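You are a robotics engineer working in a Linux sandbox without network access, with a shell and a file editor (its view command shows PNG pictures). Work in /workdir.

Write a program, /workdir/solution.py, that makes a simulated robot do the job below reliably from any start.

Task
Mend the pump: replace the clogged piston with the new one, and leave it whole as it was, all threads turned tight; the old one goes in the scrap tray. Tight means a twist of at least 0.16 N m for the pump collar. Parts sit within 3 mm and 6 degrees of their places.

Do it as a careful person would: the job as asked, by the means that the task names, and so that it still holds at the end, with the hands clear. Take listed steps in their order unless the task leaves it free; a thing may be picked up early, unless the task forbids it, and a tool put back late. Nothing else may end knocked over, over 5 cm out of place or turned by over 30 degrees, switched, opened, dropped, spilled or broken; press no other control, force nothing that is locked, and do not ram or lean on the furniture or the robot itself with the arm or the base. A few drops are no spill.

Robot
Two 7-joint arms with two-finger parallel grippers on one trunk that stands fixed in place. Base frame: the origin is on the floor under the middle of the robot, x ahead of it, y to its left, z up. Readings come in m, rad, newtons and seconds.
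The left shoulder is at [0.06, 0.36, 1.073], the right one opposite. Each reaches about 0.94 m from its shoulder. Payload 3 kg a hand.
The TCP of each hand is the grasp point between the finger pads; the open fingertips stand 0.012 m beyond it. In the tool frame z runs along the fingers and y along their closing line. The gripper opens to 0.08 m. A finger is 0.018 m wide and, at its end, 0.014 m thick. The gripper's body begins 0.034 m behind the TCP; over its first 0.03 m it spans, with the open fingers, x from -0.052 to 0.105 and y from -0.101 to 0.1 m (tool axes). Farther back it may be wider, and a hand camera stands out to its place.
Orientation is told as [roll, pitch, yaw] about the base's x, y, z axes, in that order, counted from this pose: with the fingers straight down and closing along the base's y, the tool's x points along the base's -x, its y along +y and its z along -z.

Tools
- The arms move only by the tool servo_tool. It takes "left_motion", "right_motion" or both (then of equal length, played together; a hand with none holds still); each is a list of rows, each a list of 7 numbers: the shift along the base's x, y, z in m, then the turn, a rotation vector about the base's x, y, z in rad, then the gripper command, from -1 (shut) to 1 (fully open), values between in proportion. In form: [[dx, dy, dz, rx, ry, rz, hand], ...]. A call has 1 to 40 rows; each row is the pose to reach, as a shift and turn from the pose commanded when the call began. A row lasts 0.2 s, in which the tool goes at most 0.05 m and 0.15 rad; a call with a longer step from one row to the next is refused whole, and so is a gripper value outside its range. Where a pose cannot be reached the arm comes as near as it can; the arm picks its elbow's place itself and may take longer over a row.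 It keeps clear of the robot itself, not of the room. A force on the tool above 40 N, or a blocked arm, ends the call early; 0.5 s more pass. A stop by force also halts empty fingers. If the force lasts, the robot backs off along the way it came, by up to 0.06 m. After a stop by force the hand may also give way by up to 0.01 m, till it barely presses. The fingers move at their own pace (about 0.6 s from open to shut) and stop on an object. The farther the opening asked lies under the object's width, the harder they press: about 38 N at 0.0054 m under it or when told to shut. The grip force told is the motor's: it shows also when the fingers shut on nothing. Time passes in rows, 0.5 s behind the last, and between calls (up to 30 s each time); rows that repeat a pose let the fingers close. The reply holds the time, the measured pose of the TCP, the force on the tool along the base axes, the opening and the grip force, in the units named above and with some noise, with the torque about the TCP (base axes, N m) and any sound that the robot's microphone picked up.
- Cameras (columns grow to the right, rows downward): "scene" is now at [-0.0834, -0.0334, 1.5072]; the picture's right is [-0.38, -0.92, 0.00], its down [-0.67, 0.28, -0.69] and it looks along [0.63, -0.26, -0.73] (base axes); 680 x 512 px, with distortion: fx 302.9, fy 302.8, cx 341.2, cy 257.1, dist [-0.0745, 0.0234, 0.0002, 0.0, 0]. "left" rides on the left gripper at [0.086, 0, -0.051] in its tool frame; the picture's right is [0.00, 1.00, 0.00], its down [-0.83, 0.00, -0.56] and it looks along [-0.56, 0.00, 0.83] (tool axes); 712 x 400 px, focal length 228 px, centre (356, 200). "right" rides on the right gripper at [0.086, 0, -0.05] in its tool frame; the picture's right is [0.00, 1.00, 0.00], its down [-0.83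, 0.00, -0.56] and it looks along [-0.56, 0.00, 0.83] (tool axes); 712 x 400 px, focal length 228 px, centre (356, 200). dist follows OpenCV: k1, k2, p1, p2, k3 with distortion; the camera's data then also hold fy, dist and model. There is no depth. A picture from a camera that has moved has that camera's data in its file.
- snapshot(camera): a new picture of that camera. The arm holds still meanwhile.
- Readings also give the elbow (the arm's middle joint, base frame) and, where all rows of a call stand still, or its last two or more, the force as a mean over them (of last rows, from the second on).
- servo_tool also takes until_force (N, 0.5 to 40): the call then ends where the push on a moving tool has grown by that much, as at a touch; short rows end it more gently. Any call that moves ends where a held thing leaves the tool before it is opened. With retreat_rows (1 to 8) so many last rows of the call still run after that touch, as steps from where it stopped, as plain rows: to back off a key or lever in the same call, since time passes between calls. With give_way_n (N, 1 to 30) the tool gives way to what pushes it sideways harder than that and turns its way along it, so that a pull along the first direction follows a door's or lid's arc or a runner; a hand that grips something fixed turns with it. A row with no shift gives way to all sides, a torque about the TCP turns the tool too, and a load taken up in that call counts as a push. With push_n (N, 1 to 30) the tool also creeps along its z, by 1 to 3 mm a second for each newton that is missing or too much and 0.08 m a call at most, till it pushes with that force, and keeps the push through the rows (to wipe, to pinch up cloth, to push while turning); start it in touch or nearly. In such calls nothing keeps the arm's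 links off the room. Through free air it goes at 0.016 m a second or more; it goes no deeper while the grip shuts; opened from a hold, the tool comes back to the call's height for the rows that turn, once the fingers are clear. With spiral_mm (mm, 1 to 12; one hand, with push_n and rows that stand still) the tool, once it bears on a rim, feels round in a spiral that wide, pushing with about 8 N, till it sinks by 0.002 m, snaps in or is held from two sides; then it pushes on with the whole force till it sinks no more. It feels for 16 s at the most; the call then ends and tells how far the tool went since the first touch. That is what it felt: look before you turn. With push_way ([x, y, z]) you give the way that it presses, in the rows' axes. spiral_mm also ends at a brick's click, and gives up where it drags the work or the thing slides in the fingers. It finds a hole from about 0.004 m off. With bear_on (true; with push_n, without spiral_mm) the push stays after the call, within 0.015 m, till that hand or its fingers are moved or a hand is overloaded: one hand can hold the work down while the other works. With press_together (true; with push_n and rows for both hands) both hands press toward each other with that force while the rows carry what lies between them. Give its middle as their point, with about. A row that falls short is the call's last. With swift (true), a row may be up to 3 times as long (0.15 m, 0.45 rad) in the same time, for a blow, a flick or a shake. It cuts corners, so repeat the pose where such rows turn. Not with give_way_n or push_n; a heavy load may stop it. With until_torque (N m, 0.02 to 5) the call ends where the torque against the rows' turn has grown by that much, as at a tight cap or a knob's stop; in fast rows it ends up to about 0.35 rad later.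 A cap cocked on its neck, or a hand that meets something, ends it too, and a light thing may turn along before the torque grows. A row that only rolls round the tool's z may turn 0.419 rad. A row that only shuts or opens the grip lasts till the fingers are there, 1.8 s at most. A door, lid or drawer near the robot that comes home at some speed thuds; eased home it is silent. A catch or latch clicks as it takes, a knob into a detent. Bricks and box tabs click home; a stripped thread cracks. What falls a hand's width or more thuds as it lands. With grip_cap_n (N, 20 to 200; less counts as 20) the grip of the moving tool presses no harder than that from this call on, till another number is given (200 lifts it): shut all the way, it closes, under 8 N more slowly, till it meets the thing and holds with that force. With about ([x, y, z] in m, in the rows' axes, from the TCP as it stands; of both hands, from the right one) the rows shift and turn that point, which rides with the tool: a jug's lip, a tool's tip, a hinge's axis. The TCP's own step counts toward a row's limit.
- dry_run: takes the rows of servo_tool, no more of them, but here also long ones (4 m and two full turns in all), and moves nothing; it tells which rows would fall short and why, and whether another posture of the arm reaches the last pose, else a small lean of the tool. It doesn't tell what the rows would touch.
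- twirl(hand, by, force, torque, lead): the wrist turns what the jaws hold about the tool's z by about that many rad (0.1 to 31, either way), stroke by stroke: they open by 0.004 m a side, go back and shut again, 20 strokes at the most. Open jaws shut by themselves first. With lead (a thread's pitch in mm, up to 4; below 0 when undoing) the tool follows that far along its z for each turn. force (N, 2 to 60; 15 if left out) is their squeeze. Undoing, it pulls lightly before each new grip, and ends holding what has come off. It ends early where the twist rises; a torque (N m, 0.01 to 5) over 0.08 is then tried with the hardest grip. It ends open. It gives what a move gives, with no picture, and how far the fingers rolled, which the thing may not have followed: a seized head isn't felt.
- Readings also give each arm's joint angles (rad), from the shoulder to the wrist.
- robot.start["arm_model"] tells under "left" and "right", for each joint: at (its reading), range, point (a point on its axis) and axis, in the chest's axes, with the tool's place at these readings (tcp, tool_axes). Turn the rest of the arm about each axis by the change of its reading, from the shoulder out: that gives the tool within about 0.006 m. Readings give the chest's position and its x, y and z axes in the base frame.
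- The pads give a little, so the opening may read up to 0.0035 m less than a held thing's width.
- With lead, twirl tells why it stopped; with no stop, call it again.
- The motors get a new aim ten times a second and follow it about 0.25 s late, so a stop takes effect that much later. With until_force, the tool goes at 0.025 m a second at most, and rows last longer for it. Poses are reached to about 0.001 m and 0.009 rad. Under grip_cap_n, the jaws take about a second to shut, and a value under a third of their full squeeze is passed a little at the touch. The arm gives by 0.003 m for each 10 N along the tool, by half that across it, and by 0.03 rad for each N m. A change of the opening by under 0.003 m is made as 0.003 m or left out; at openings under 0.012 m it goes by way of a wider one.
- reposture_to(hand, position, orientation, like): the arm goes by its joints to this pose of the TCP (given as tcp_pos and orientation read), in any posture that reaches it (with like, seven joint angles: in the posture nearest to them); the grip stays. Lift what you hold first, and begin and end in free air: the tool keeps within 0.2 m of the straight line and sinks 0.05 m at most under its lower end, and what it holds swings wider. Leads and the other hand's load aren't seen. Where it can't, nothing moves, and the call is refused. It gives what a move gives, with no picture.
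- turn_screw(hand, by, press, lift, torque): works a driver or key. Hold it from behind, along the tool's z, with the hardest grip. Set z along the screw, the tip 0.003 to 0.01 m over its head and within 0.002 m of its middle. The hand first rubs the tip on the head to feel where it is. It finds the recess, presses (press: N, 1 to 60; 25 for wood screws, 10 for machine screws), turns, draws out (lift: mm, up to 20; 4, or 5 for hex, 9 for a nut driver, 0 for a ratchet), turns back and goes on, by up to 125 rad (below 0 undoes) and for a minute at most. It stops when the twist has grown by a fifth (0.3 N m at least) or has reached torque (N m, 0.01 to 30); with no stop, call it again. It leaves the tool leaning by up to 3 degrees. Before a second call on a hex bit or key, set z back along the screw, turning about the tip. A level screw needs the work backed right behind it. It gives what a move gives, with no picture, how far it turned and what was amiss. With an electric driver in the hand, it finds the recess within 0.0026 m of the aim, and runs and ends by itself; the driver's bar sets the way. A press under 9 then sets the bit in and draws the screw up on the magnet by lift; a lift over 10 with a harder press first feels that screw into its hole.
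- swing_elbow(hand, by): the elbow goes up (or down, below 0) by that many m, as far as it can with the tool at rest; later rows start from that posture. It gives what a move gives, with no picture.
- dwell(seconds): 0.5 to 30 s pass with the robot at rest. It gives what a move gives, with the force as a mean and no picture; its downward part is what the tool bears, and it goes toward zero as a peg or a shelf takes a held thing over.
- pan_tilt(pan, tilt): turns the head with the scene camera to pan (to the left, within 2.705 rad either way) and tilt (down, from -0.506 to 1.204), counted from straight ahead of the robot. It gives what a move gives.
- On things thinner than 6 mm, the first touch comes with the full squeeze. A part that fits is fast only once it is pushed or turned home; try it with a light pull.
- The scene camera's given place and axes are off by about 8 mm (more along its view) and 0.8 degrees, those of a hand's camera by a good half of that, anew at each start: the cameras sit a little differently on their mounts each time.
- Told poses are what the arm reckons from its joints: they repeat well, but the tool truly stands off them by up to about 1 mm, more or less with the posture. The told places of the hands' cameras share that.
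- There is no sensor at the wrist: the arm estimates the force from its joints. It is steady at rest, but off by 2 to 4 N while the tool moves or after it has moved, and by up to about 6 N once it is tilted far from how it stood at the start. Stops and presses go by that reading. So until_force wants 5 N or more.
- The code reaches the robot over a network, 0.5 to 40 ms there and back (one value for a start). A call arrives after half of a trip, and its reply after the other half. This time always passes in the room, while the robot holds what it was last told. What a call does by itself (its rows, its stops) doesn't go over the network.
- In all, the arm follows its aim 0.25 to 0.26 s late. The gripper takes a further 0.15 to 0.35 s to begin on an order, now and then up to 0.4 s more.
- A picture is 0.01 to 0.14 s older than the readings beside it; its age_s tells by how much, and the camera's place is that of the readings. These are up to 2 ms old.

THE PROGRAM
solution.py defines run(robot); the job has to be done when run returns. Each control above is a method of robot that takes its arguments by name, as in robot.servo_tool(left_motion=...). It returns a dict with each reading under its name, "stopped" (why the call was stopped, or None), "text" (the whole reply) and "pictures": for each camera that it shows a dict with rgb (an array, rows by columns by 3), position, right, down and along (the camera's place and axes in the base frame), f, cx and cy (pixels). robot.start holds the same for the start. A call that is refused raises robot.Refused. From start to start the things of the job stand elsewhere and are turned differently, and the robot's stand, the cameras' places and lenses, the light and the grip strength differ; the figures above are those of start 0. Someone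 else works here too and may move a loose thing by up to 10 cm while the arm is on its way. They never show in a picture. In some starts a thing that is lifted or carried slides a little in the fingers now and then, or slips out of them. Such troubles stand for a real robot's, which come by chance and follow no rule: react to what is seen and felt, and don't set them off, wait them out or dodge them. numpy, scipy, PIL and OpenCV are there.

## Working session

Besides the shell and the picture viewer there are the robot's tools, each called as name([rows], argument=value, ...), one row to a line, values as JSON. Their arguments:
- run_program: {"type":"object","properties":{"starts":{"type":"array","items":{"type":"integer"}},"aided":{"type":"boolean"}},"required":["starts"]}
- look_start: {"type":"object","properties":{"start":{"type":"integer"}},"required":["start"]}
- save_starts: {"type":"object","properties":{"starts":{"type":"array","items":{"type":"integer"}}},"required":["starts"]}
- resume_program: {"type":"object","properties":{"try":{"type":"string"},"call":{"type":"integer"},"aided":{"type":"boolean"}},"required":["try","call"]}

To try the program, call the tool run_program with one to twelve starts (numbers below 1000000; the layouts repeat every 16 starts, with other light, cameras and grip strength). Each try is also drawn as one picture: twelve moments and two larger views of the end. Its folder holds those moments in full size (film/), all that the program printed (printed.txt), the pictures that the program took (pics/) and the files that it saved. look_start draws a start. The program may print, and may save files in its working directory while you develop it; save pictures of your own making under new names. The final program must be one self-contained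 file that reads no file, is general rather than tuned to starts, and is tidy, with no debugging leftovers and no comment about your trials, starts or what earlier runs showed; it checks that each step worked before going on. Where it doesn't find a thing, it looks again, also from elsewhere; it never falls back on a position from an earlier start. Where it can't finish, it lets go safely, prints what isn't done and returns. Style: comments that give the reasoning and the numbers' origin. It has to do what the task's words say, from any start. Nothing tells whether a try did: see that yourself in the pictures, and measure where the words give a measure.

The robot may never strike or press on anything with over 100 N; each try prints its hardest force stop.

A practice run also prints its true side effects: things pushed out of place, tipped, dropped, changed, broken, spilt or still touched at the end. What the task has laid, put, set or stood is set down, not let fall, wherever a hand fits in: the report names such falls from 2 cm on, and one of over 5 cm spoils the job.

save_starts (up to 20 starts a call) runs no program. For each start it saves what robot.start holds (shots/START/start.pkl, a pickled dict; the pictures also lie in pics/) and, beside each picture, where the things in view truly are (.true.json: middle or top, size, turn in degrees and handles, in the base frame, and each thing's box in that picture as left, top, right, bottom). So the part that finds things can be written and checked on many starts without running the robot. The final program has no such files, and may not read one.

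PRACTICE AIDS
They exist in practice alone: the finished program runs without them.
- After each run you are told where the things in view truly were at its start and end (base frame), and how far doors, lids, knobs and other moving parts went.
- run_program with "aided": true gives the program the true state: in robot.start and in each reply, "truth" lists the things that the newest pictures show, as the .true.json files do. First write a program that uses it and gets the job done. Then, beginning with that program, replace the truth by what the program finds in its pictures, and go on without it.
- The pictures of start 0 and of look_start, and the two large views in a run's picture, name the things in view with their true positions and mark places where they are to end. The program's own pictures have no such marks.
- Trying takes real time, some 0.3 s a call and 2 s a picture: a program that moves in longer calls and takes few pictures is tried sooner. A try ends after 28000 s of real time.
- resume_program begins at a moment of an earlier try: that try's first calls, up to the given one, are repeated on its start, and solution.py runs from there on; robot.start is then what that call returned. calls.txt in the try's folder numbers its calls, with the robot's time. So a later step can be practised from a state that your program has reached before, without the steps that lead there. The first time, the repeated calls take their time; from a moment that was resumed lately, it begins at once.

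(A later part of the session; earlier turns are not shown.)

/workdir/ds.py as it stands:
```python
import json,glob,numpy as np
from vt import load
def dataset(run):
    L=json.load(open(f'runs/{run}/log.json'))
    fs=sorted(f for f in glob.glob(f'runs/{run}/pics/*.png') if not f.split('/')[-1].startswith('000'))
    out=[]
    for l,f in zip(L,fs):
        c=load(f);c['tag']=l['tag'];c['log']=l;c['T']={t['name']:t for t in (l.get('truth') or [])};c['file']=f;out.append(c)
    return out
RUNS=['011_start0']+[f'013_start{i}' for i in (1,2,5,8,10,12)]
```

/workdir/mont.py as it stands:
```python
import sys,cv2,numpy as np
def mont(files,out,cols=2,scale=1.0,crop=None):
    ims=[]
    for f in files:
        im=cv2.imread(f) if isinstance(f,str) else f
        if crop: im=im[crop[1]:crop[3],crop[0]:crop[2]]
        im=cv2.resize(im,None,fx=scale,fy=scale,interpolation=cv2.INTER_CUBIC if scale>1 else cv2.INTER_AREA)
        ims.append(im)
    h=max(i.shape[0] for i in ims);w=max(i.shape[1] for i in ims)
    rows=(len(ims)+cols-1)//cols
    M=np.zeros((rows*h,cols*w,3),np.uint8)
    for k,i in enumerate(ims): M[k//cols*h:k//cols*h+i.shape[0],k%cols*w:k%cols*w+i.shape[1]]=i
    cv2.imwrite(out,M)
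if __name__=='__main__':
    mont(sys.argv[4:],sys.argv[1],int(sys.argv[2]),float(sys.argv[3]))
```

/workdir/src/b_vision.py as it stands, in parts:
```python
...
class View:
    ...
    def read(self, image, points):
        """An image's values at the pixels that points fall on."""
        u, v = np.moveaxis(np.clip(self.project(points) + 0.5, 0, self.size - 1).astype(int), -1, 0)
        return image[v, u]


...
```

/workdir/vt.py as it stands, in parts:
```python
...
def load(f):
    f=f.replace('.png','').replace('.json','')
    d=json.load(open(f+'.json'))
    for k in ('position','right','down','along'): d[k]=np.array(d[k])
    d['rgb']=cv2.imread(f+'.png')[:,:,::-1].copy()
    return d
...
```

```bash
cd /workdir; cat dv.py; cat lib.py; cat e2.py
```

```text
for _f in ('a_geom','a_things','b_vision'): exec(open(f'src/{_f}.py').read())
from ds import *
from mont import mont
import time
np.set_printoptions(precision=2,suppress=True,linewidth=220)
R0=np.diag([-1.,1,-1])
def toolT(l): return pose(l['tcp'],Rotation.from_euler('xyz',l['ori']).as_matrix()@R0)
def draw(view,rgb,things,centre,half=80,s=4,others=(),extra=(),gamma=0.8):
    u,v=view.project(np.array(centre)) if len(centre)==3 else centre
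    hx,hy=(half,half) if np.isscalar(half) else half
    u0,v0=int(u-hx),int(v-hy)
    M=np.array([[s,0,-s*u0+(s-1)/2],[0,s,-s*v0+(s-1)/2]],float)
    im=cv2.warpAffine((255*(rgb[:,:,::-1]/255.)**gamma).astype(np.uint8),M,(int(2*hx*s),int(2*hy*s)),flags=cv2.INTER_CUBIC)
    def dots(uv,col):
        for p in uv@M[:,:2].T+M[:,2]:
            if np.abs(p).max()<1e4: cv2.circle(im,(int(p[0]*16),int(p[1]*16)),20 if s>1.5 else 12,col,-1,cv2.LINE_AA,4)
    for t in things:
        rest=[x for o in things if o is not t for x in o.placed()]+list(others)
        P,uv,n,pa=outline(view,t.placed(),rest)
        if not len(P): continue
        off,cl=find_edges(view,uv,n,pa,2);g=(cl>0.25)&(np.abs(off)<1.2)
        dots(uv[g],(0,255,0));dots(uv[~g],(0,0,255))
    for x in extra: dots(view.project(x.edges(view.eye,0.004)[0]),(0,255,255))
    return im
def grey_of(cs):
    o=[]
    for c in cs:
        L=np.log(c['rgb']+8.);p=np.median(np.r_[L[325:350,185:205].reshape(-1,3),L[325:350,507:527].reshape(-1,3)],0);o.append(p-p.mean()+np.percentile(L.mean(2),75))
    return np.median(o,0)
def mkview(c,grey,mount=np.eye(4)):
    T=toolT(c['log']);v=View(c,grey,mount,[s.placed(T) for s in hand_solids(c['log']['op'])[:5]]);v.c=c;v.tool=T;return v
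def calib(r):
    D=dataset(r);T0={}
    for c in D[:8]: T0.update(c['T'])
    g=grey_of(D[1:8]);V=[mkview(c,g) for c in D[1:8]]
    C=np.array(T0['pump collar']['centre']);C[2]=0.74;P=pose(C,Z*np.radians(T0['pump collar']['yaw']))
    pump=Thing('pump',HOLDER+[s.placed(pose((0,0,0.0835))) for s in COLLAR]+[s.placed(pose((0,0,0.132),-Z*np.pi/2)) for s in HEAD]+[rod(104,132,7,'maroon')],T=P)
    q=fit({pump:freedom((.01,.01,.01),(0,0,.05))},V,reaches=(16,12,8,5,3,2,2),mount=freedom(.006,.008))
    M=inverse(V[0].told)@V[0].T
    return D,g,M,pump,C,V
def THINGS():
    P=((0,0),(1.68,0))
    return [Thing('scrap tray',TRAY),Thing('cup',CUP),Thing('new piston',piston('blue','white'),P),Thing('clogged piston',piston('pink','maroon'),P),Thing('pump collar',COLLAR,((0,0),(np.pi,0),(np.pi/2,0)),0.0185),Thing('pump head',HEAD,((0,0),(np.pi,0),(np.pi/2,1.33),(np.pi/2,-1.33)),0)]
MID={'scrap tray':(0,0,.015),'new piston':(0,0,.0425),'clogged piston':(0,0,.0425),'pump collar':(0,0,.01),'pump head':(.02,0,.012),'cup':(0,0,0)}
import numpy as np, cv2, pickle
from scipy.spatial.transform import Rotation as Rot
R0=np.diag([-1.,1,-1])
def Rz(a): return Rot.from_rotvec([0,0,a]).as_matrix()
def Ry(a): return Rot.from_rotvec([0,a,0]).as_matrix()
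def Rx(a): return Rot.from_rotvec([a,0,0]).as_matrix()
def ori2R(o): return Rot.from_euler('xyz',o).as_matrix()@R0
def R2ori(R): return Rot.from_matrix(R@R0.T).as_euler('xyz')
class Arm:
    def __init__(s,robot,hand):
        s.r=robot;s.h=hand;s.last=robot.start;s.g=1.0
    def upd(s,rep): s.last=rep;return rep
    @property
    def p(s): return np.array(s.last[s.h+'_tcp_pos'])
    @property
    def R(s): return ori2R(s.last[s.h+'_orientation'])
    @property
    def F(s): return np.array(s.last[s.h+'_contact_force'])
    def show(s,tag=''):
        l=s.last;h=s.h
        print(tag,'t',l['time_s'],'p',l[h+'_tcp_pos'],'o',l[h+'_orientation'],'F',l[h+'_contact_force'],'T',l[h+'_wrist_torque'],'op',l[h+'_opening'],'gf',l[h+'_gripper_force'],'q',l[h+'_joint angles'],'stop',l['stopped'])
    def rows(s,rows,**k):
        return s.upd(s.r.servo_tool(**{s.h+'_motion':[[float(x) for x in r] for r in rows]},**k))
    def go(s,p=None,R=None,g=None,step=0.04,rstep=0.12,hold=0,**k):
        if g is not None: s.g=g
        d=np.zeros(3) if p is None else np.array(p)-s.p
        w=np.zeros(3) if R is None else Rot.from_matrix(R@s.R.T).as_rotvec()
        return s.by(d,w,step=step,rstep=rstep,hold=hold,**k)
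    def by(s,d=(0,0,0),w=(0,0,0),g=None,step=0.04,rstep=0.12,hold=0,**k):
        if g is not None: s.g=g
        d=np.array(d,float);w=np.array(w,float)
        n=int(max(1,np.ceil(np.linalg.norm(d)/step),np.ceil(np.linalg.norm(w)/rstep)))
        m=int(np.ceil(n/(40-hold)));n=int(np.ceil(n/m))
        for j in range(m):
            rows=[[*(d/m*i/n),*(w/m*i/n),s.g] for i in range(1,n+1)]
            rows+=[rows[-1]]*hold
            rep=s.rows(rows,**k)
            if rep['stopped']: break
        return rep
    def snap(s,cam=None):
        s.shot=s.r.snapshot(camera=cam or s.h)
        return s.shot['pictures'][cam or s.h]
CAM=np.array([0.086,0,-0.05])
def look_pose(target,az,el,dist):
    """tool pose whose camera looks at target, heading az, looking down by el"""
    tilt=np.arctan2(0.8266,0.5628)-el
    R=Rz(az)@Ry(-tilt)@R0
    a=R@np.array([-0.5628,0,0.8266])
    c=np.array(target)-a*dist
    return c-R@CAM,R
def truth(rep,names=('pump head','pump collar','clogged piston','new piston')):
    for t in rep.get('truth',[]):
        if t['name'] in names: print('     T',t['name'],t['centre'],t['yaw'],t['tilt'],t['foot_top_z'])
def snd(rep):
    for l in rep['text'].split('\n'):
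        if not l.startswith(('left','right_','chest','head pan','time_s','right joints')): print('     >',l)
import json
LOG=[]
def tr(rep,name):
    for t in rep.get('truth',[]):
        if t['name']==name: return t
class D(Arm):
    def look(s,tag):
        c=s.snap()
        LOG.append(dict(tag=tag,pos=[float(x) for x in c['position']],tcp=s.last['right_tcp_pos'],ori=s.last['right_orientation'],op=s.last['right_opening'],truth=s.shot.get('truth')))
        json.dump(LOG,open('log.json','w'))
        for t in s.shot['truth']: s.T[t['name']]=t
        return c
    def az(s,p): return np.arctan2(p[1]+0.36,p[0]-0.06)
    def dec(s,R,p):
        z=R[:,2];ax=np.cross([0,0,-1],z);n=np.linalg.norm(ax)
        tv=ax/max(n,1e-9)*np.arctan2(n,-z[2])
        M=Rot.from_rotvec(-tv).as_matrix()@R@R0.T
        yaw=np.arctan2(M[1,0],M[0,0]);c=s.az(p)+0.785
        return tv,(yaw-c+np.pi)%(2*np.pi)-np.pi+c
    def to(s,p,R=None,g=None,hold=1,step=0.04,**k):
        if g is not None: s.g=g
        p=np.array(p,float);p0,Ra=s.p,s.R
        if R is None: R=Ra
        t0,y0=s.dec(Ra,p0);t1,y1=s.dec(R,p)
        n=int(max(1,np.ceil(np.linalg.norm(p-p0)/step),np.ceil((abs(y1-y0)+np.linalg.norm(t1-t0))/0.13)))
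        P=[(p0+(p-p0)*i/n,Rot.from_rotvec(t0+(t1-t0)*i/n).as_matrix()@Rz(y0+(y1-y0)*i/n)@R0) for i in range(n+1)]
        for a in range(0,n,22):
            pa,Rb=P[a];rows=[[*(q-pa),*Rot.from_matrix(Q@Rb.T).as_rotvec(),s.g] for q,Q in P[a+1:a+23]]
            if a+22>=n: rows+=[rows[-1]]*hold
            r=s.rows(rows,**k);s.ev()
            if r['stopped']: break
    def ev(s):
        for l in s.last['text'].split('\n'):
            if not l.startswith(('left','right_','chest','head pan','time_s','right joints')) and 'as much as was asked' not in l: print('     >',l)
    def t(s,tag,name):
        s.look(tag);t=s.T[name];print(tag,'t',s.last['time_s'],'tcp',s.p,'op',s.last['right_opening'],s.last['right_gripper_force'],'|',t['centre'],t['yaw'],t['tilt']);return np.array(t['centre'])
def run(robot):
    A=D(robot,'right');L=Arm(robot,'left');A.T={t['name']:t for t in robot.start['truth']}
    L.go([L.p[0],L.p[1],1.2]);L.go([0.4,0.5,1.2]);A.last=L.last
    A.to([0.4,-0.5,1.2],R0)
    A.snap('scene');LOG.append(dict(tag='scene',truth=A.shot['truth']))
    for t in A.shot['truth']: A.T[t['name']]=t
    C=np.array(A.T['pump collar']['centre']);C[2]=0;Y=np.radians(A.T['pump collar']['yaw'])
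    W=lambda x,y,z:C+Rz(Y)@[x,y,z]
    az=A.az(C);rad=np.array([np.cos(az),np.sin(az),0]);side=np.array([-np.sin(az),np.cos(az),0])
    T=lambda tilt,yaw:Rot.from_rotvec(-side*tilt).as_matrix()@Rz(yaw)@R0
    for yaw,tilt,back in [(-0.8,0,0.04),(0.4,0.35,0.08),(1.57,0,0.04),(3.0,0.35,0.0)]:
        A.to(C-rad*back+[0,0,1.04],T(tilt,az+yaw));A.look('survey')
    for yaw,tilt,back in [(3.14,0.3,0.0),(1.57,0,0),(0,0.25,0.03)]:
        A.to(C-rad*back+[0,0,0.94],T(tilt,Y+yaw));A.look('close')
    N=np.array(A.T['new piston']['centre']);n=Rz(-Y)@(N-C);print('piston rel',n)
    spots=[(-0.23,-0.11),(-0.12,-0.11)] if n[0]>0 else [(-0.3,-0.11),(-0.2,-0.11)]
    Rh=Rz(Y+np.pi/2)@R0
    # head
    A.to(W(0,0,0.93),Rh);A.to(W(0,0,0.8875),Rh);A.to(W(0,0,0.8875),Rh);A.look('head_pre')
    A.by(g=-1,hold=4);A.t('head_grip','pump head')
    A.to(W(0,0,0.905),step=0.003);A.to(W(0,0,0.93));A.t('head_up','pump head')
    A.to(W(*spots[0],0.93));A.to(W(*spots[0],0.785));A.t('head_over','pump head')
    A.to(W(*spots[0],0.745),step=0.003,until_force=5);A.by(g=0.5,hold=3);A.to(W(*spots[0],0.81));A.t('head_parked','pump head');A.to(W(*spots[0],0.93),g=1)
    # collar
    A.to(W(0,0,0.93),Rh);A.look('rod');A.to(W(0,0,0.86),Rh);A.to(W(0,0,0.84),Rh,step=0.002,until_force=5);palm=A.p[2];print('palm',palm)
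    lo,hi=az-1.6,az+3.2
    def tz(tag): print(tag,'t',A.last['time_s'],'p',A.p,'yaw',A.last['right_orientation'][2],'Tz',A.last['right_wrist_torque'][2],'F',A.F,'op',A.last['right_opening'],'q',A.last['right_joint angles']);A.ev()
    def roll(to,dz,g,**k):
        y=A.dec(A.R,A.p)[1];n=int(np.ceil(abs(to-y)/0.4))
        A.g=g;A.rows([[0,0,dz*i/n,0,0,(to-y)*i/n,g] for i in range(1,n+1)],**k)
    for i in range(6):
        roll(lo,0,0.7);A.to(W(0,0,palm+0.002),Rz(lo)@R0);A.by(g=-1);tz('grip')
        roll(hi,0.0023,-1);tz('undone');z=A.p[2]
        A.by([0,0,0.004],step=0.002);tz('pull')
        if A.p[2]-z>0.0025: break
        A.by([0,0,-0.004]);A.by(g=0.7)
    A.g=-1;A.t('collar_off','pump collar')
    A.to(A.p+[0,0,0.055],step=0.006);A.t('collar_up','pump collar')
    A.to(W(*spots[1],0.93),Rh);A.to(W(*spots[1],0.79));A.t('collar_over','pump collar')
    A.to(W(*spots[1],0.75),step=0.003,until_force=5);A.by(g=1,hold=3);A.to(W(*spots[1],0.81));A.t('collar_parked','pump collar');A.to(W(*spots[1],0.93),g=0)
    # old piston
    A.to(W(0,0,0.93),Rh);A.t('old_pre','clogged piston');A.to(W(0,0,0.861),Rh);A.by(g=-1,hold=4);A.t('old_grip','clogged piston')
    A.to(W(0,0,0.92),step=0.008);A.t('old_up','clogged piston')
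    S=np.array(A.T['scrap tray']['centre'])
    A.to([S[0],S[1],0.92]);A.to([S[0],S[1],0.84]);A.t('old_over','clogged piston');A.to([S[0],S[1],0.79],step=0.003,until_force=5);A.by(g=0,hold=3);A.to([S[0],S[1],0.93]);A.t('old_parked','clogged piston')
    # new piston
    for k in range(3):
        N=np.array(A.T['new piston']['centre']);a=A.az(N);dist=np.hypot(N[0]-0.06,N[1]+0.36)
        tilt=float(np.clip((dist-0.76)/0.19,0.15,0.8))
        Rp=Rz(a)@Ry(-tilt)@Rz(np.pi)@R0;G=np.array([N[0],N[1],0.803]);pre=G-Rp[:,2]*0.06
        A.to([pre[0],pre[1],0.95],Rp);A.t('new_far','new piston')
        if A.T['new piston']['tilt']>10: return
        if np.linalg.norm(np.array(A.T['new piston']['centre'])-N)>0.003: continue
        A.to(pre,Rp);N2=A.t('new_pre','new piston')
        if np.linalg.norm(N2-N)<0.003: break
        A.to([pre[0],pre[1],0.95],Rp)
    A.to(G,Rp,step=0.015);A.to(G,Rp);A.t('new_at','new piston');A.by(g=-1,hold=4);A.t('new_grip','new piston')
    A.to([G[0]-0.02,G[1],0.93]);A.t('new_up','new piston')
    Ri=Rz(A.az(C)-a)@Rp
    A.to(W(0,0,0.93),Ri);A.to(W(0,0,0.915),Ri);c=A.t('new_hover','new piston')
    A.to(A.p+[C[0]-c[0],C[1]-c[1],0]);A.to(A.p-[0,0,0.065],step=0.004,until_force=5);A.t('new_in','new piston')
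    A.by(g=0,hold=3);A.to(A.p+[0,0,0.05]);A.t('new_left','new piston');A.to(A.p+[0,0,0.03],g=1)
    # collar
    c=np.array(A.T['pump collar']['centre'])
    A.to([c[0],c[1],0.94],Rh);A.to([c[0],c[1],0.81],Rh);c=A.t('collar_pre','pump collar')
    A.to([c[0],c[1],0.80],Rh);A.to([c[0],c[1],0.761],Rh);A.look('collar_at');A.by(g=-1,hold=4);A.t('collar_grip','pump collar')
    A.to([c[0],c[1],0.92]);A.to(W(0,0,0.92),Rh);A.to(W(0,0,0.91),Rh);c=A.t('collar_hover','pump collar');print(A.T['new piston'])
    A.to(A.p+[C[0]-c[0],C[1]-c[1],0]);A.to([*A.p[:2],0.845],step=0.004,until_force=5);A.t('collar_on','pump collar')
    roll(lo,-0.003,-1,until_torque=0.4);tz('start');A.t('collar_started','pump collar')
    for i in range(2):
        A.by(g=0.7);roll(hi,0,0.7);A.to(W(0,0,palm+0.0045),Rz(hi)@R0);A.by(g=-1);tz('grip')
        roll(lo,-0.0023,-1,until_torque=0.4);tz('turned');A.t('collar_turned','pump collar')
    A.by(g=0.7);roll(hi,0,0.7)
    for i in range(3):
        A.to(W(0,0,palm+0.0045),Rz(A.last['right_orientation'][2])@R0)
        A.upd(robot.twirl(hand='right',by=6,force=30,lead=3,torque=0.5));tz('twirl');A.t('collar_turned','pump collar')
        if A.last['stopped']: break
    A.by(g=-1);tz('grip');A.by(w=[0,0,-0.2],rstep=0.02,until_torque=0.5);tz('proof');A.t('collar_proof','pump collar');A.by(g=1)
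    A.to(A.p+[0,0,0.07],g=1);A.t('collar_done','new piston')
    # head
    c=np.array(A.T['pump head']['centre'])+Rz(Y)@[0,0.02,0]
    A.to([c[0],c[1],0.94],Rh);A.to([c[0],c[1],0.81],Rh);c=A.t('head_pre2','pump head')+Rz(Y)@[0,0.02,0]
    A.to([c[0],c[1],0.80],Rh);A.to([c[0],c[1],0.7555],Rh);A.look('head_at');A.by(g=-1,hold=4);A.t('head_grip2','pump head')
    A.to([c[0],c[1],0.925]);A.to(W(0,0,0.925),Rh);A.to(W(0,0,0.915),Rh);c=A.t('head_hover','pump head')+Rz(Y)@[0,0.02,0]
    r=np.array(A.T['new piston']['centre'])
    A.to(A.p+[r[0]-c[0],r[1]-c[1],0]);A.to([*A.p[:2],0.88],step=0.003,until_force=5);A.t('head_touch','pump head')
    A.to([*A.p[:2],0.875],step=0.002,until_force=22);A.t('head_pushed','pump head')
    A.by(g=1,hold=3);A.to(A.p+[0,0,0.06]);A.t('end','pump head')
```

```bash
cd /workdir; cat ds.py t11.py t6.py mont.py; ls runs | tail -30; ls runs/$(ls runs | tail -1)
```

```text
import json,glob,numpy as np
from vt import load
def dataset(run):
    L=json.load(open(f'runs/{run}/log.json'))
    fs=sorted(f for f in glob.glob(f'runs/{run}/pics/*.png') if not f.split('/')[-1].startswith('000'))
    out=[]
    for l,f in zip(L,fs):
        c=load(f);c['tag']=l['tag'];c['log']=l;c['T']={t['name']:t for t in (l.get('truth') or [])};c['file']=f;out.append(c)
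    return out
RUNS=['011_start0']+[f'013_start{i}' for i in (1,2,5,8,10,12)]
exec(open('dv.py').read())
ims=[]
for r in RUNS:
    D,g,M,pump,C,V=calib(r);t=time.time()
    lf=search_leaflet(V[:4],pump.T);print(r,'leaflet',(inverse(pump.T)@lf.T)[:3,3],lf.half,round(likeness(pump,V,[]),2))
    G={c['tag']:c for c in D}
    sets=[(V[:4],pump.placed(),D[:8])]
    if r in('013_start5','013_start12'): sets+=[([mkview(G[t],g,M) for t in ts],[s.placed(pump.T) for s in HOLDER],[G[t] for t in ts]) for ts in (('end',),('collar_done',))]
    elif r in ('013_start1','013_start8'): sets+=[([mkview(G[t],g,M) for t in ts],[s.placed(pump.T) for s in HOLDER],[G[t] for t in ts]) for ts in (('new_far','old_parked'),)]
    for VV,others,DD in sets:
        others=others+[lf];places=apply(pump.T,grid(np.arange(-.42,.42,.005),np.arange(-.19,.2,.005),(0,)))
        places=places[np.min([s.distance(places+.03*Z) for s in others],0)>.008]
        T0={}
        for c in DD: T0.update(c['T'])
        o='';TH=[]
        for th in THINGS():
            nm=th.name;t=time.time();sc=search(th,VV,places,others)
            if th.T is None: o+=f' | {nm} none';continue
            e=apply(th.T,MID[nm])*1000-(np.array(T0[nm]['centre'])*1000 if nm in T0 else pump.T[:3,3]*1000)
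            o+=f' | {nm[-6:]} {sc:.2f} {np.round(e).astype(int) if norm(e)<20 or sc>.45 else "-"} {np.degrees(angle(th.T[:3,2],Z)):.0f}/{T0.get(nm,{}).get("tilt")}'
            if sc>.55: others+=th.placed();TH.append(th)
        print(o)
    if len(ims)<6: ims.append(draw(VV[0],VV[0].c['rgb'],TH,(356,200),(356,200),1.2,extra=[lf]))
mont(ims,'v/a.png',2)
exec(open('dv.py').read())
import pickle
CR=0
CAL={r:calib(r) for r in RUNS}
for SL,BE,CR in ((1,.8,0),(1.7,.7,0),(1.7,.7,1),(2.2,.5,0),(2.2,.5,1)):
  rng=np.random.default_rng(0);res={}
  for r in RUNS:
    D,g,M,pump,C,q=CAL[r];off=pump.T[:3,3]-C
    G={c['tag']:c for c in D}
    for tag,nm,sol,mid in (('head_up','pump head',HEAD,(.02,0,.012)),('head_hover','pump head',HEAD,(.02,0,.012)),('collar_over','pump collar',COLLAR,(0,0,.01)),('collar_hover','pump collar',COLLAR,(0,0,.01)),('old_up','clogged piston',piston('pink','maroon'),(0,0,.0425)),('new_up','new piston',piston('blue','white'),(0,0,.0425)),('new_hover','new piston',piston('blue','white'),(0,0,.0425))):
        c=G[tag];t=c['T'][nm]
        if c['log']['op']<0.005 or (r=='013_start5' and tag=='head_hover'): continue
        v=mkview(c,g,M);T=pose(np.array(t['centre'])+off,Z*(np.radians(t['yaw'])-np.pi/2))
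        if t['tilt']>5: T=nudged(T,turn=v.tool[:3,1]*np.radians(-t['tilt']))
        T=T@pose(-np.array(mid))
        for k in range(4):
            d=rng.normal(size=6)*(k>0);th=Thing(nm,sol,v.tool@pose(d[:3]*[.002,0,.002],d[3:]*[0,.06,0])@inverse(v.tool)@T)
            off_=inverse(th.T)@v.tool;th=Thing(nm,[s.placed(inverse(off_)) for s in sol],v.tool.copy())
            qq=fit({th:freedom((.004,.001,.004),(.02,.15,.02),v.tool)},[v],reaches=(20,12,8,6,4,3,2))
            F=th.T@inverse(off_);e=np.r_[v.tool[:3,:3].T@(F[:3,3]-T[:3,3])*1000,np.degrees(v.tool[:3,:3].T@swing(T[:3,2],F[:3,2]))[1],qq];res.setdefault(nm,[]).append(e)
            if t['tilt']>5: print('   slid',e)
  print(SL,BE,CR)
  for k,e in res.items(): e=np.array(e);print('  ',k.ljust(15),'med',np.median(e,0),'p90',np.percentile(np.abs(e),90,axis=0)[:4],'max',np.abs(e).max(0)[:4])
import sys,cv2,numpy as np
def mont(files,out,cols=2,scale=1.0,crop=None):
    ims=[]
    for f in files:
        im=cv2.imread(f) if isinstance(f,str) else f
        if crop: im=im[crop[1]:crop[3],crop[0]:crop[2]]
        im=cv2.resize(im,None,fx=scale,fy=scale,interpolation=cv2.INTER_CUBIC if scale>1 else cv2.INTER_AREA)
        ims.append(im)
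    h=max(i.shape[0] for i in ims);w=max(i.shape[1] for i in ims)
    rows=(len(ims)+cols-1)//cols
    M=np.zeros((rows*h,cols*w,3),np.uint8)
    for k,i in enumerate(ims): M[k//cols*h:k//cols*h+i.shape[0],k%cols*w:k%cols*w+i.shape[1]]=i
    cv2.imwrite(out,M)
if __name__=='__main__':
    mont(sys.argv[4:],sys.argv[1],int(sys.argv[2]),float(sys.argv[3]))
002_start1
003_start0
004_start0
005_start0
006_start0
007_start0
008_start0
009_start0
010_start0
011_start0
012_start3
013_start1
013_start10
013_start12
013_start2
013_start5
013_start8
014_start13
pics
```

View /workdir/start0/pics/000_scene.png

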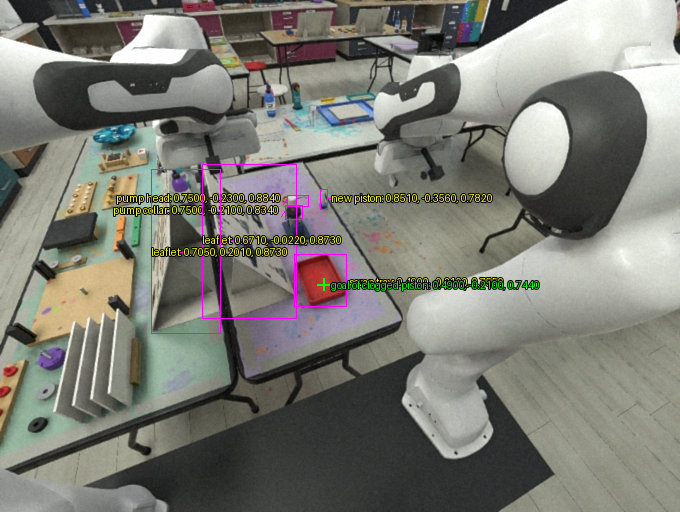

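```bash
cd /workdir; ls runs/014_start13 runs/014_start13/pics runs/013_start5/pics | head -80; python3 -c "
from ds import *
from mont import mont
D=dataset('013_start5')
print([(i,c['tag']) for i,c in enumerate(D)])
mont([D[i]['file'] for i in (1,2,3,4,5,6)],'v/a.png',2)
"; for s in 13 29 45; do cat shots/$s/*scene.true.json 2>/dev/null | head -c 1500; ls shots/$s; done
```

```text
runs/013_start5/pics:
000_left.json
000_left.png
000_right.json
000_right.png
000_scene.json
000_scene.png
005_scene.json
005_scene.png
007_right.json
007_right.png
010_right.json
010_right.png
012_right.json
012_right.png
015_right.json
015_right.png
017_right.json
017_right.png
020_right.json
020_right.png
022_right.json
022_right.png
027_right.json
027_right.png
029_right.json
029_right.png
033_right.json
033_right.png
036_right.json
036_right.png
041_right.json
041_right.png
045_right.json
045_right.png
082_right.json
082_right.png
084_right.json
084_right.png
088_right.json
088_right.png
093_right.json
093_right.png
096_right.json
096_right.png
100_right.json
100_right.png
102_right.json
102_right.png
106_right.json
106_right.png
111_right.json
111_right.png
113_right.json
113_right.png
115_right.json
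115_right.png
119_right.json
119_right.png
121_right.json
121_right.png
123_right.json
123_right.png
126_right.json
126_right.png
130_right.json
130_right.png
133_right.json
133_right.png
138_right.json
138_right.png
141_right.json
141_right.png
143_right.json
143_right.png
148_right.json
148_right.png
151_right.json
151_right.png
153_right.json
[(0, 'scene'), (1, 'survey'), (2, 'survey'), (3, 'survey'), (4, 'survey'), (5, 'close'), (6, 'close'), (7, 'close'), (8, 'head_pre'), (9, 'head_grip'), (10, 'head_up'), (11, 'head_over'), (12, 'head_parked'), (13, 'rod'), (14, 'collar_off'), (15, 'collar_up'), (16, 'collar_over'), (17, 'collar_parked'), (18, 'old_pre'), (19, 'old_grip'), (20, 'old_up'), (21, 'old_over'), (22, 'old_parked'), (23, 'new_far'), (24, 'new_pre'), (25, 'new_at'), (26, 'new_grip'), (27, 'new_up'), (28, 'new_hover'), (29, 'new_in'), (30, 'new_left'), (31, 'collar_pre'), (32, 'collar_at'), (33, 'collar_grip'), (34, 'collar_hover'), (35, 'collar_on'), (36, 'collar_started'), (37, 'collar_turned'), (38, 'collar_turned'), (39, 'collar_turned'), (40, 'collar_turned'), (41, 'collar_turned'), (42, 'collar_proof'), (43, 'collar_done'), (44, 'head_pre2'), (45, 'head_at'), (46, 'head_grip2'), (47, 'head_hover'), (48, 'head_touch'), (49, 'head_pushed'), (50, 'end')]
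pics
start.pkl
pics
start.pkl
pics
start.pkl
```

View /workdir/v/a.png

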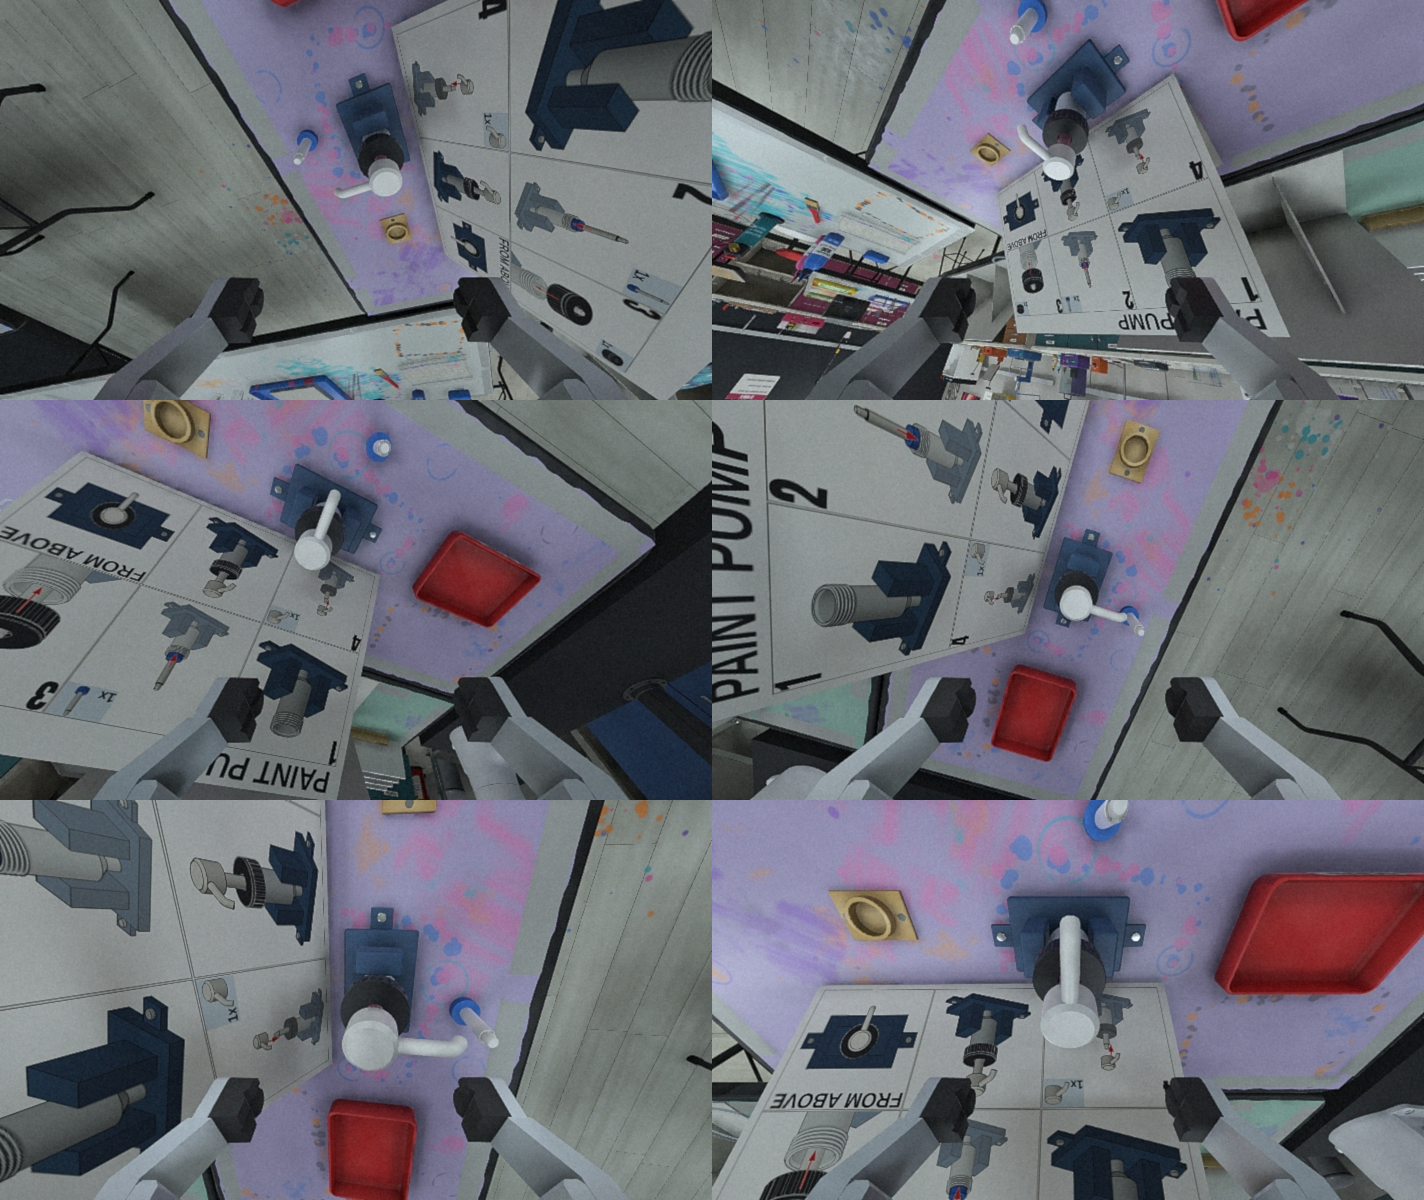

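```bash
cd /workdir; cat > t12.py <<'E'
exec(open('dv.py').read())
import pickle,glob
s=pickle.load(open('shots/0/start.pkl','rb'))
m=s['arm_model']['right']
print(m if len(str(m))<1500 else str(m)[:1500])
for r in RUNS:
    D=dataset(r);G={c['tag']:c for c in D}
    o=r
    for t,n in (('collar_up','pump collar'),('collar_on','pump collar'),('collar_proof','pump collar'),('new_left','new piston'),('head_touch','pump head'),('head_pushed','pump head'),('end','pump head')):
        if t in G and n in G[t]['T']: o+=f" {t} {G[t]['log']['tcp'][2]:.4f}/{G[t]['T'][n]['foot_top_z'][0]:.4f}"
    print(o)
ims=[]
for k in list(range(16))+[29,45]:
    s=pickle.load(open(f'shots/{k}/start.pkl','rb'));im=np.ascontiguousarray(s['pictures']['right']['rgb'][:,:,::-1])
    cv2.rectangle(im,(185,325),(205,350),(0,0,255));cv2.rectangle(im,(507,325),(527,350),(0,0,255))
    ims.append(np.hstack([im[270:400,130:270],im[270:400,440:580]]))
mont(ims,'v/a.png',5)
for f in glob.glob('shots/13/pics/*scene.true.json'):
    for t in json.load(open(f)): print(t if isinstance(t,str) else {k:t[k] for k in t if k in('name','centre','size','yaw','tilt')})
E
python3 t12.py
```

```text
{'at': [-0.25272, -0.38886, -0.00087, 2.46336, -0.0007, 1.06657, -0.25342], 'range': [[-2.86234, 2.86234], [-1.72788, 1.72788], [-2.86234, 2.86234], [0.10472, 3.03687], [-2.86234, 2.86234], [-0.57596, 3.12414], [-3.64774, 2.07694]], 'point': [[0.06, -0.36, 0.0], [0.06, -0.36, 0.0], [-0.056, -0.33, 0.2924], [0.0179, -0.3492, 0.3237], [0.382, -0.4435, 0.2106], [0.382, -0.4435, 0.2106], [0.4672, -0.4656, 0.1036]], 'axis': [[0.0, 0.0, 1.0], [0.25, 0.9682, 0.0], [-0.367, 0.0948, 0.9254], [0.2508, 0.968, 0.0003], [0.8478, -0.2195, -0.4827], [0.2505, 0.9681, -0.0003], [0.0003, -0.0004, -1.0]], 'slides': [False, False, False, False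, False, False, False], 'tcp': [0.4673, -0.4656, 0.0036], 'tool_axes': [[-1.0, -0.0002, -0.0003], [-0.0002, 1.0, -0.0004], [0.0003, -0.0004, -1.0]]}
011_start0 collar_up 0.9140/0.8950 collar_on 0.8548/0.8330 new_left 0.9101/0.7980 head_touch 0.8883/0.8730 head_pushed 0.8869/0.8720 end 0.9466/0.8720
013_start1 collar_up 0.9115/0.8920 collar_on 0.8547/0.8330 collar_proof 0.8534/0.8240 new_left 0.9115/0.7980 head_touch 0.8889/0.8730 head_pushed 0.8878/0.8720 end 0.9480/0.8720
013_start2 collar_up 0.9136/0.8920 collar_on 0.8541/0.8330 collar_proof 0.8536/0.8240 new_left 0.9103/0.7980 head_touch 0.8883/0.8730 head_pushed 0.8870/0.8720 end 0.9473/0.8720
013_start5 collar_up 0.9110/0.8920 collar_on 0.8899/0.8680 collar_proof 0.8521/0.7400 new_left 0.9513/0.8360 head_touch 0.8803/0.8660 head_pushed 0.8753/0.8610 end 0.9354/0.7400
013_start8 collar_up 0.9127/0.8930 collar_on 0.8539/0.8330 collar_proof 0.8530/0.8240 new_left 0.9145/0.7980 head_touch 0.8890/0.8730 head_pushed 0.8879/0.8720 end 0.9485/0.8720
013_start10 collar_up 0.9122/0.8920 collar_on 0.8764/0.8560 collar_proof 0.8529/0.8240 new_left 0.9111/0.7980 head_touch 0.8903/0.8750 head_pushed 0.8876/0.8720 end 0.9477/0.8720
013_start12 collar_up 0.9112/0.8930 collar_on 0.8665/0.8400 collar_proof 0.8512/0.8240 new_left 0.8995/0.7280 head_touch 0.8800/0.8640 head_pushed 0.8748/0.8590 end 0.9343/0.7400
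time_s
things
```

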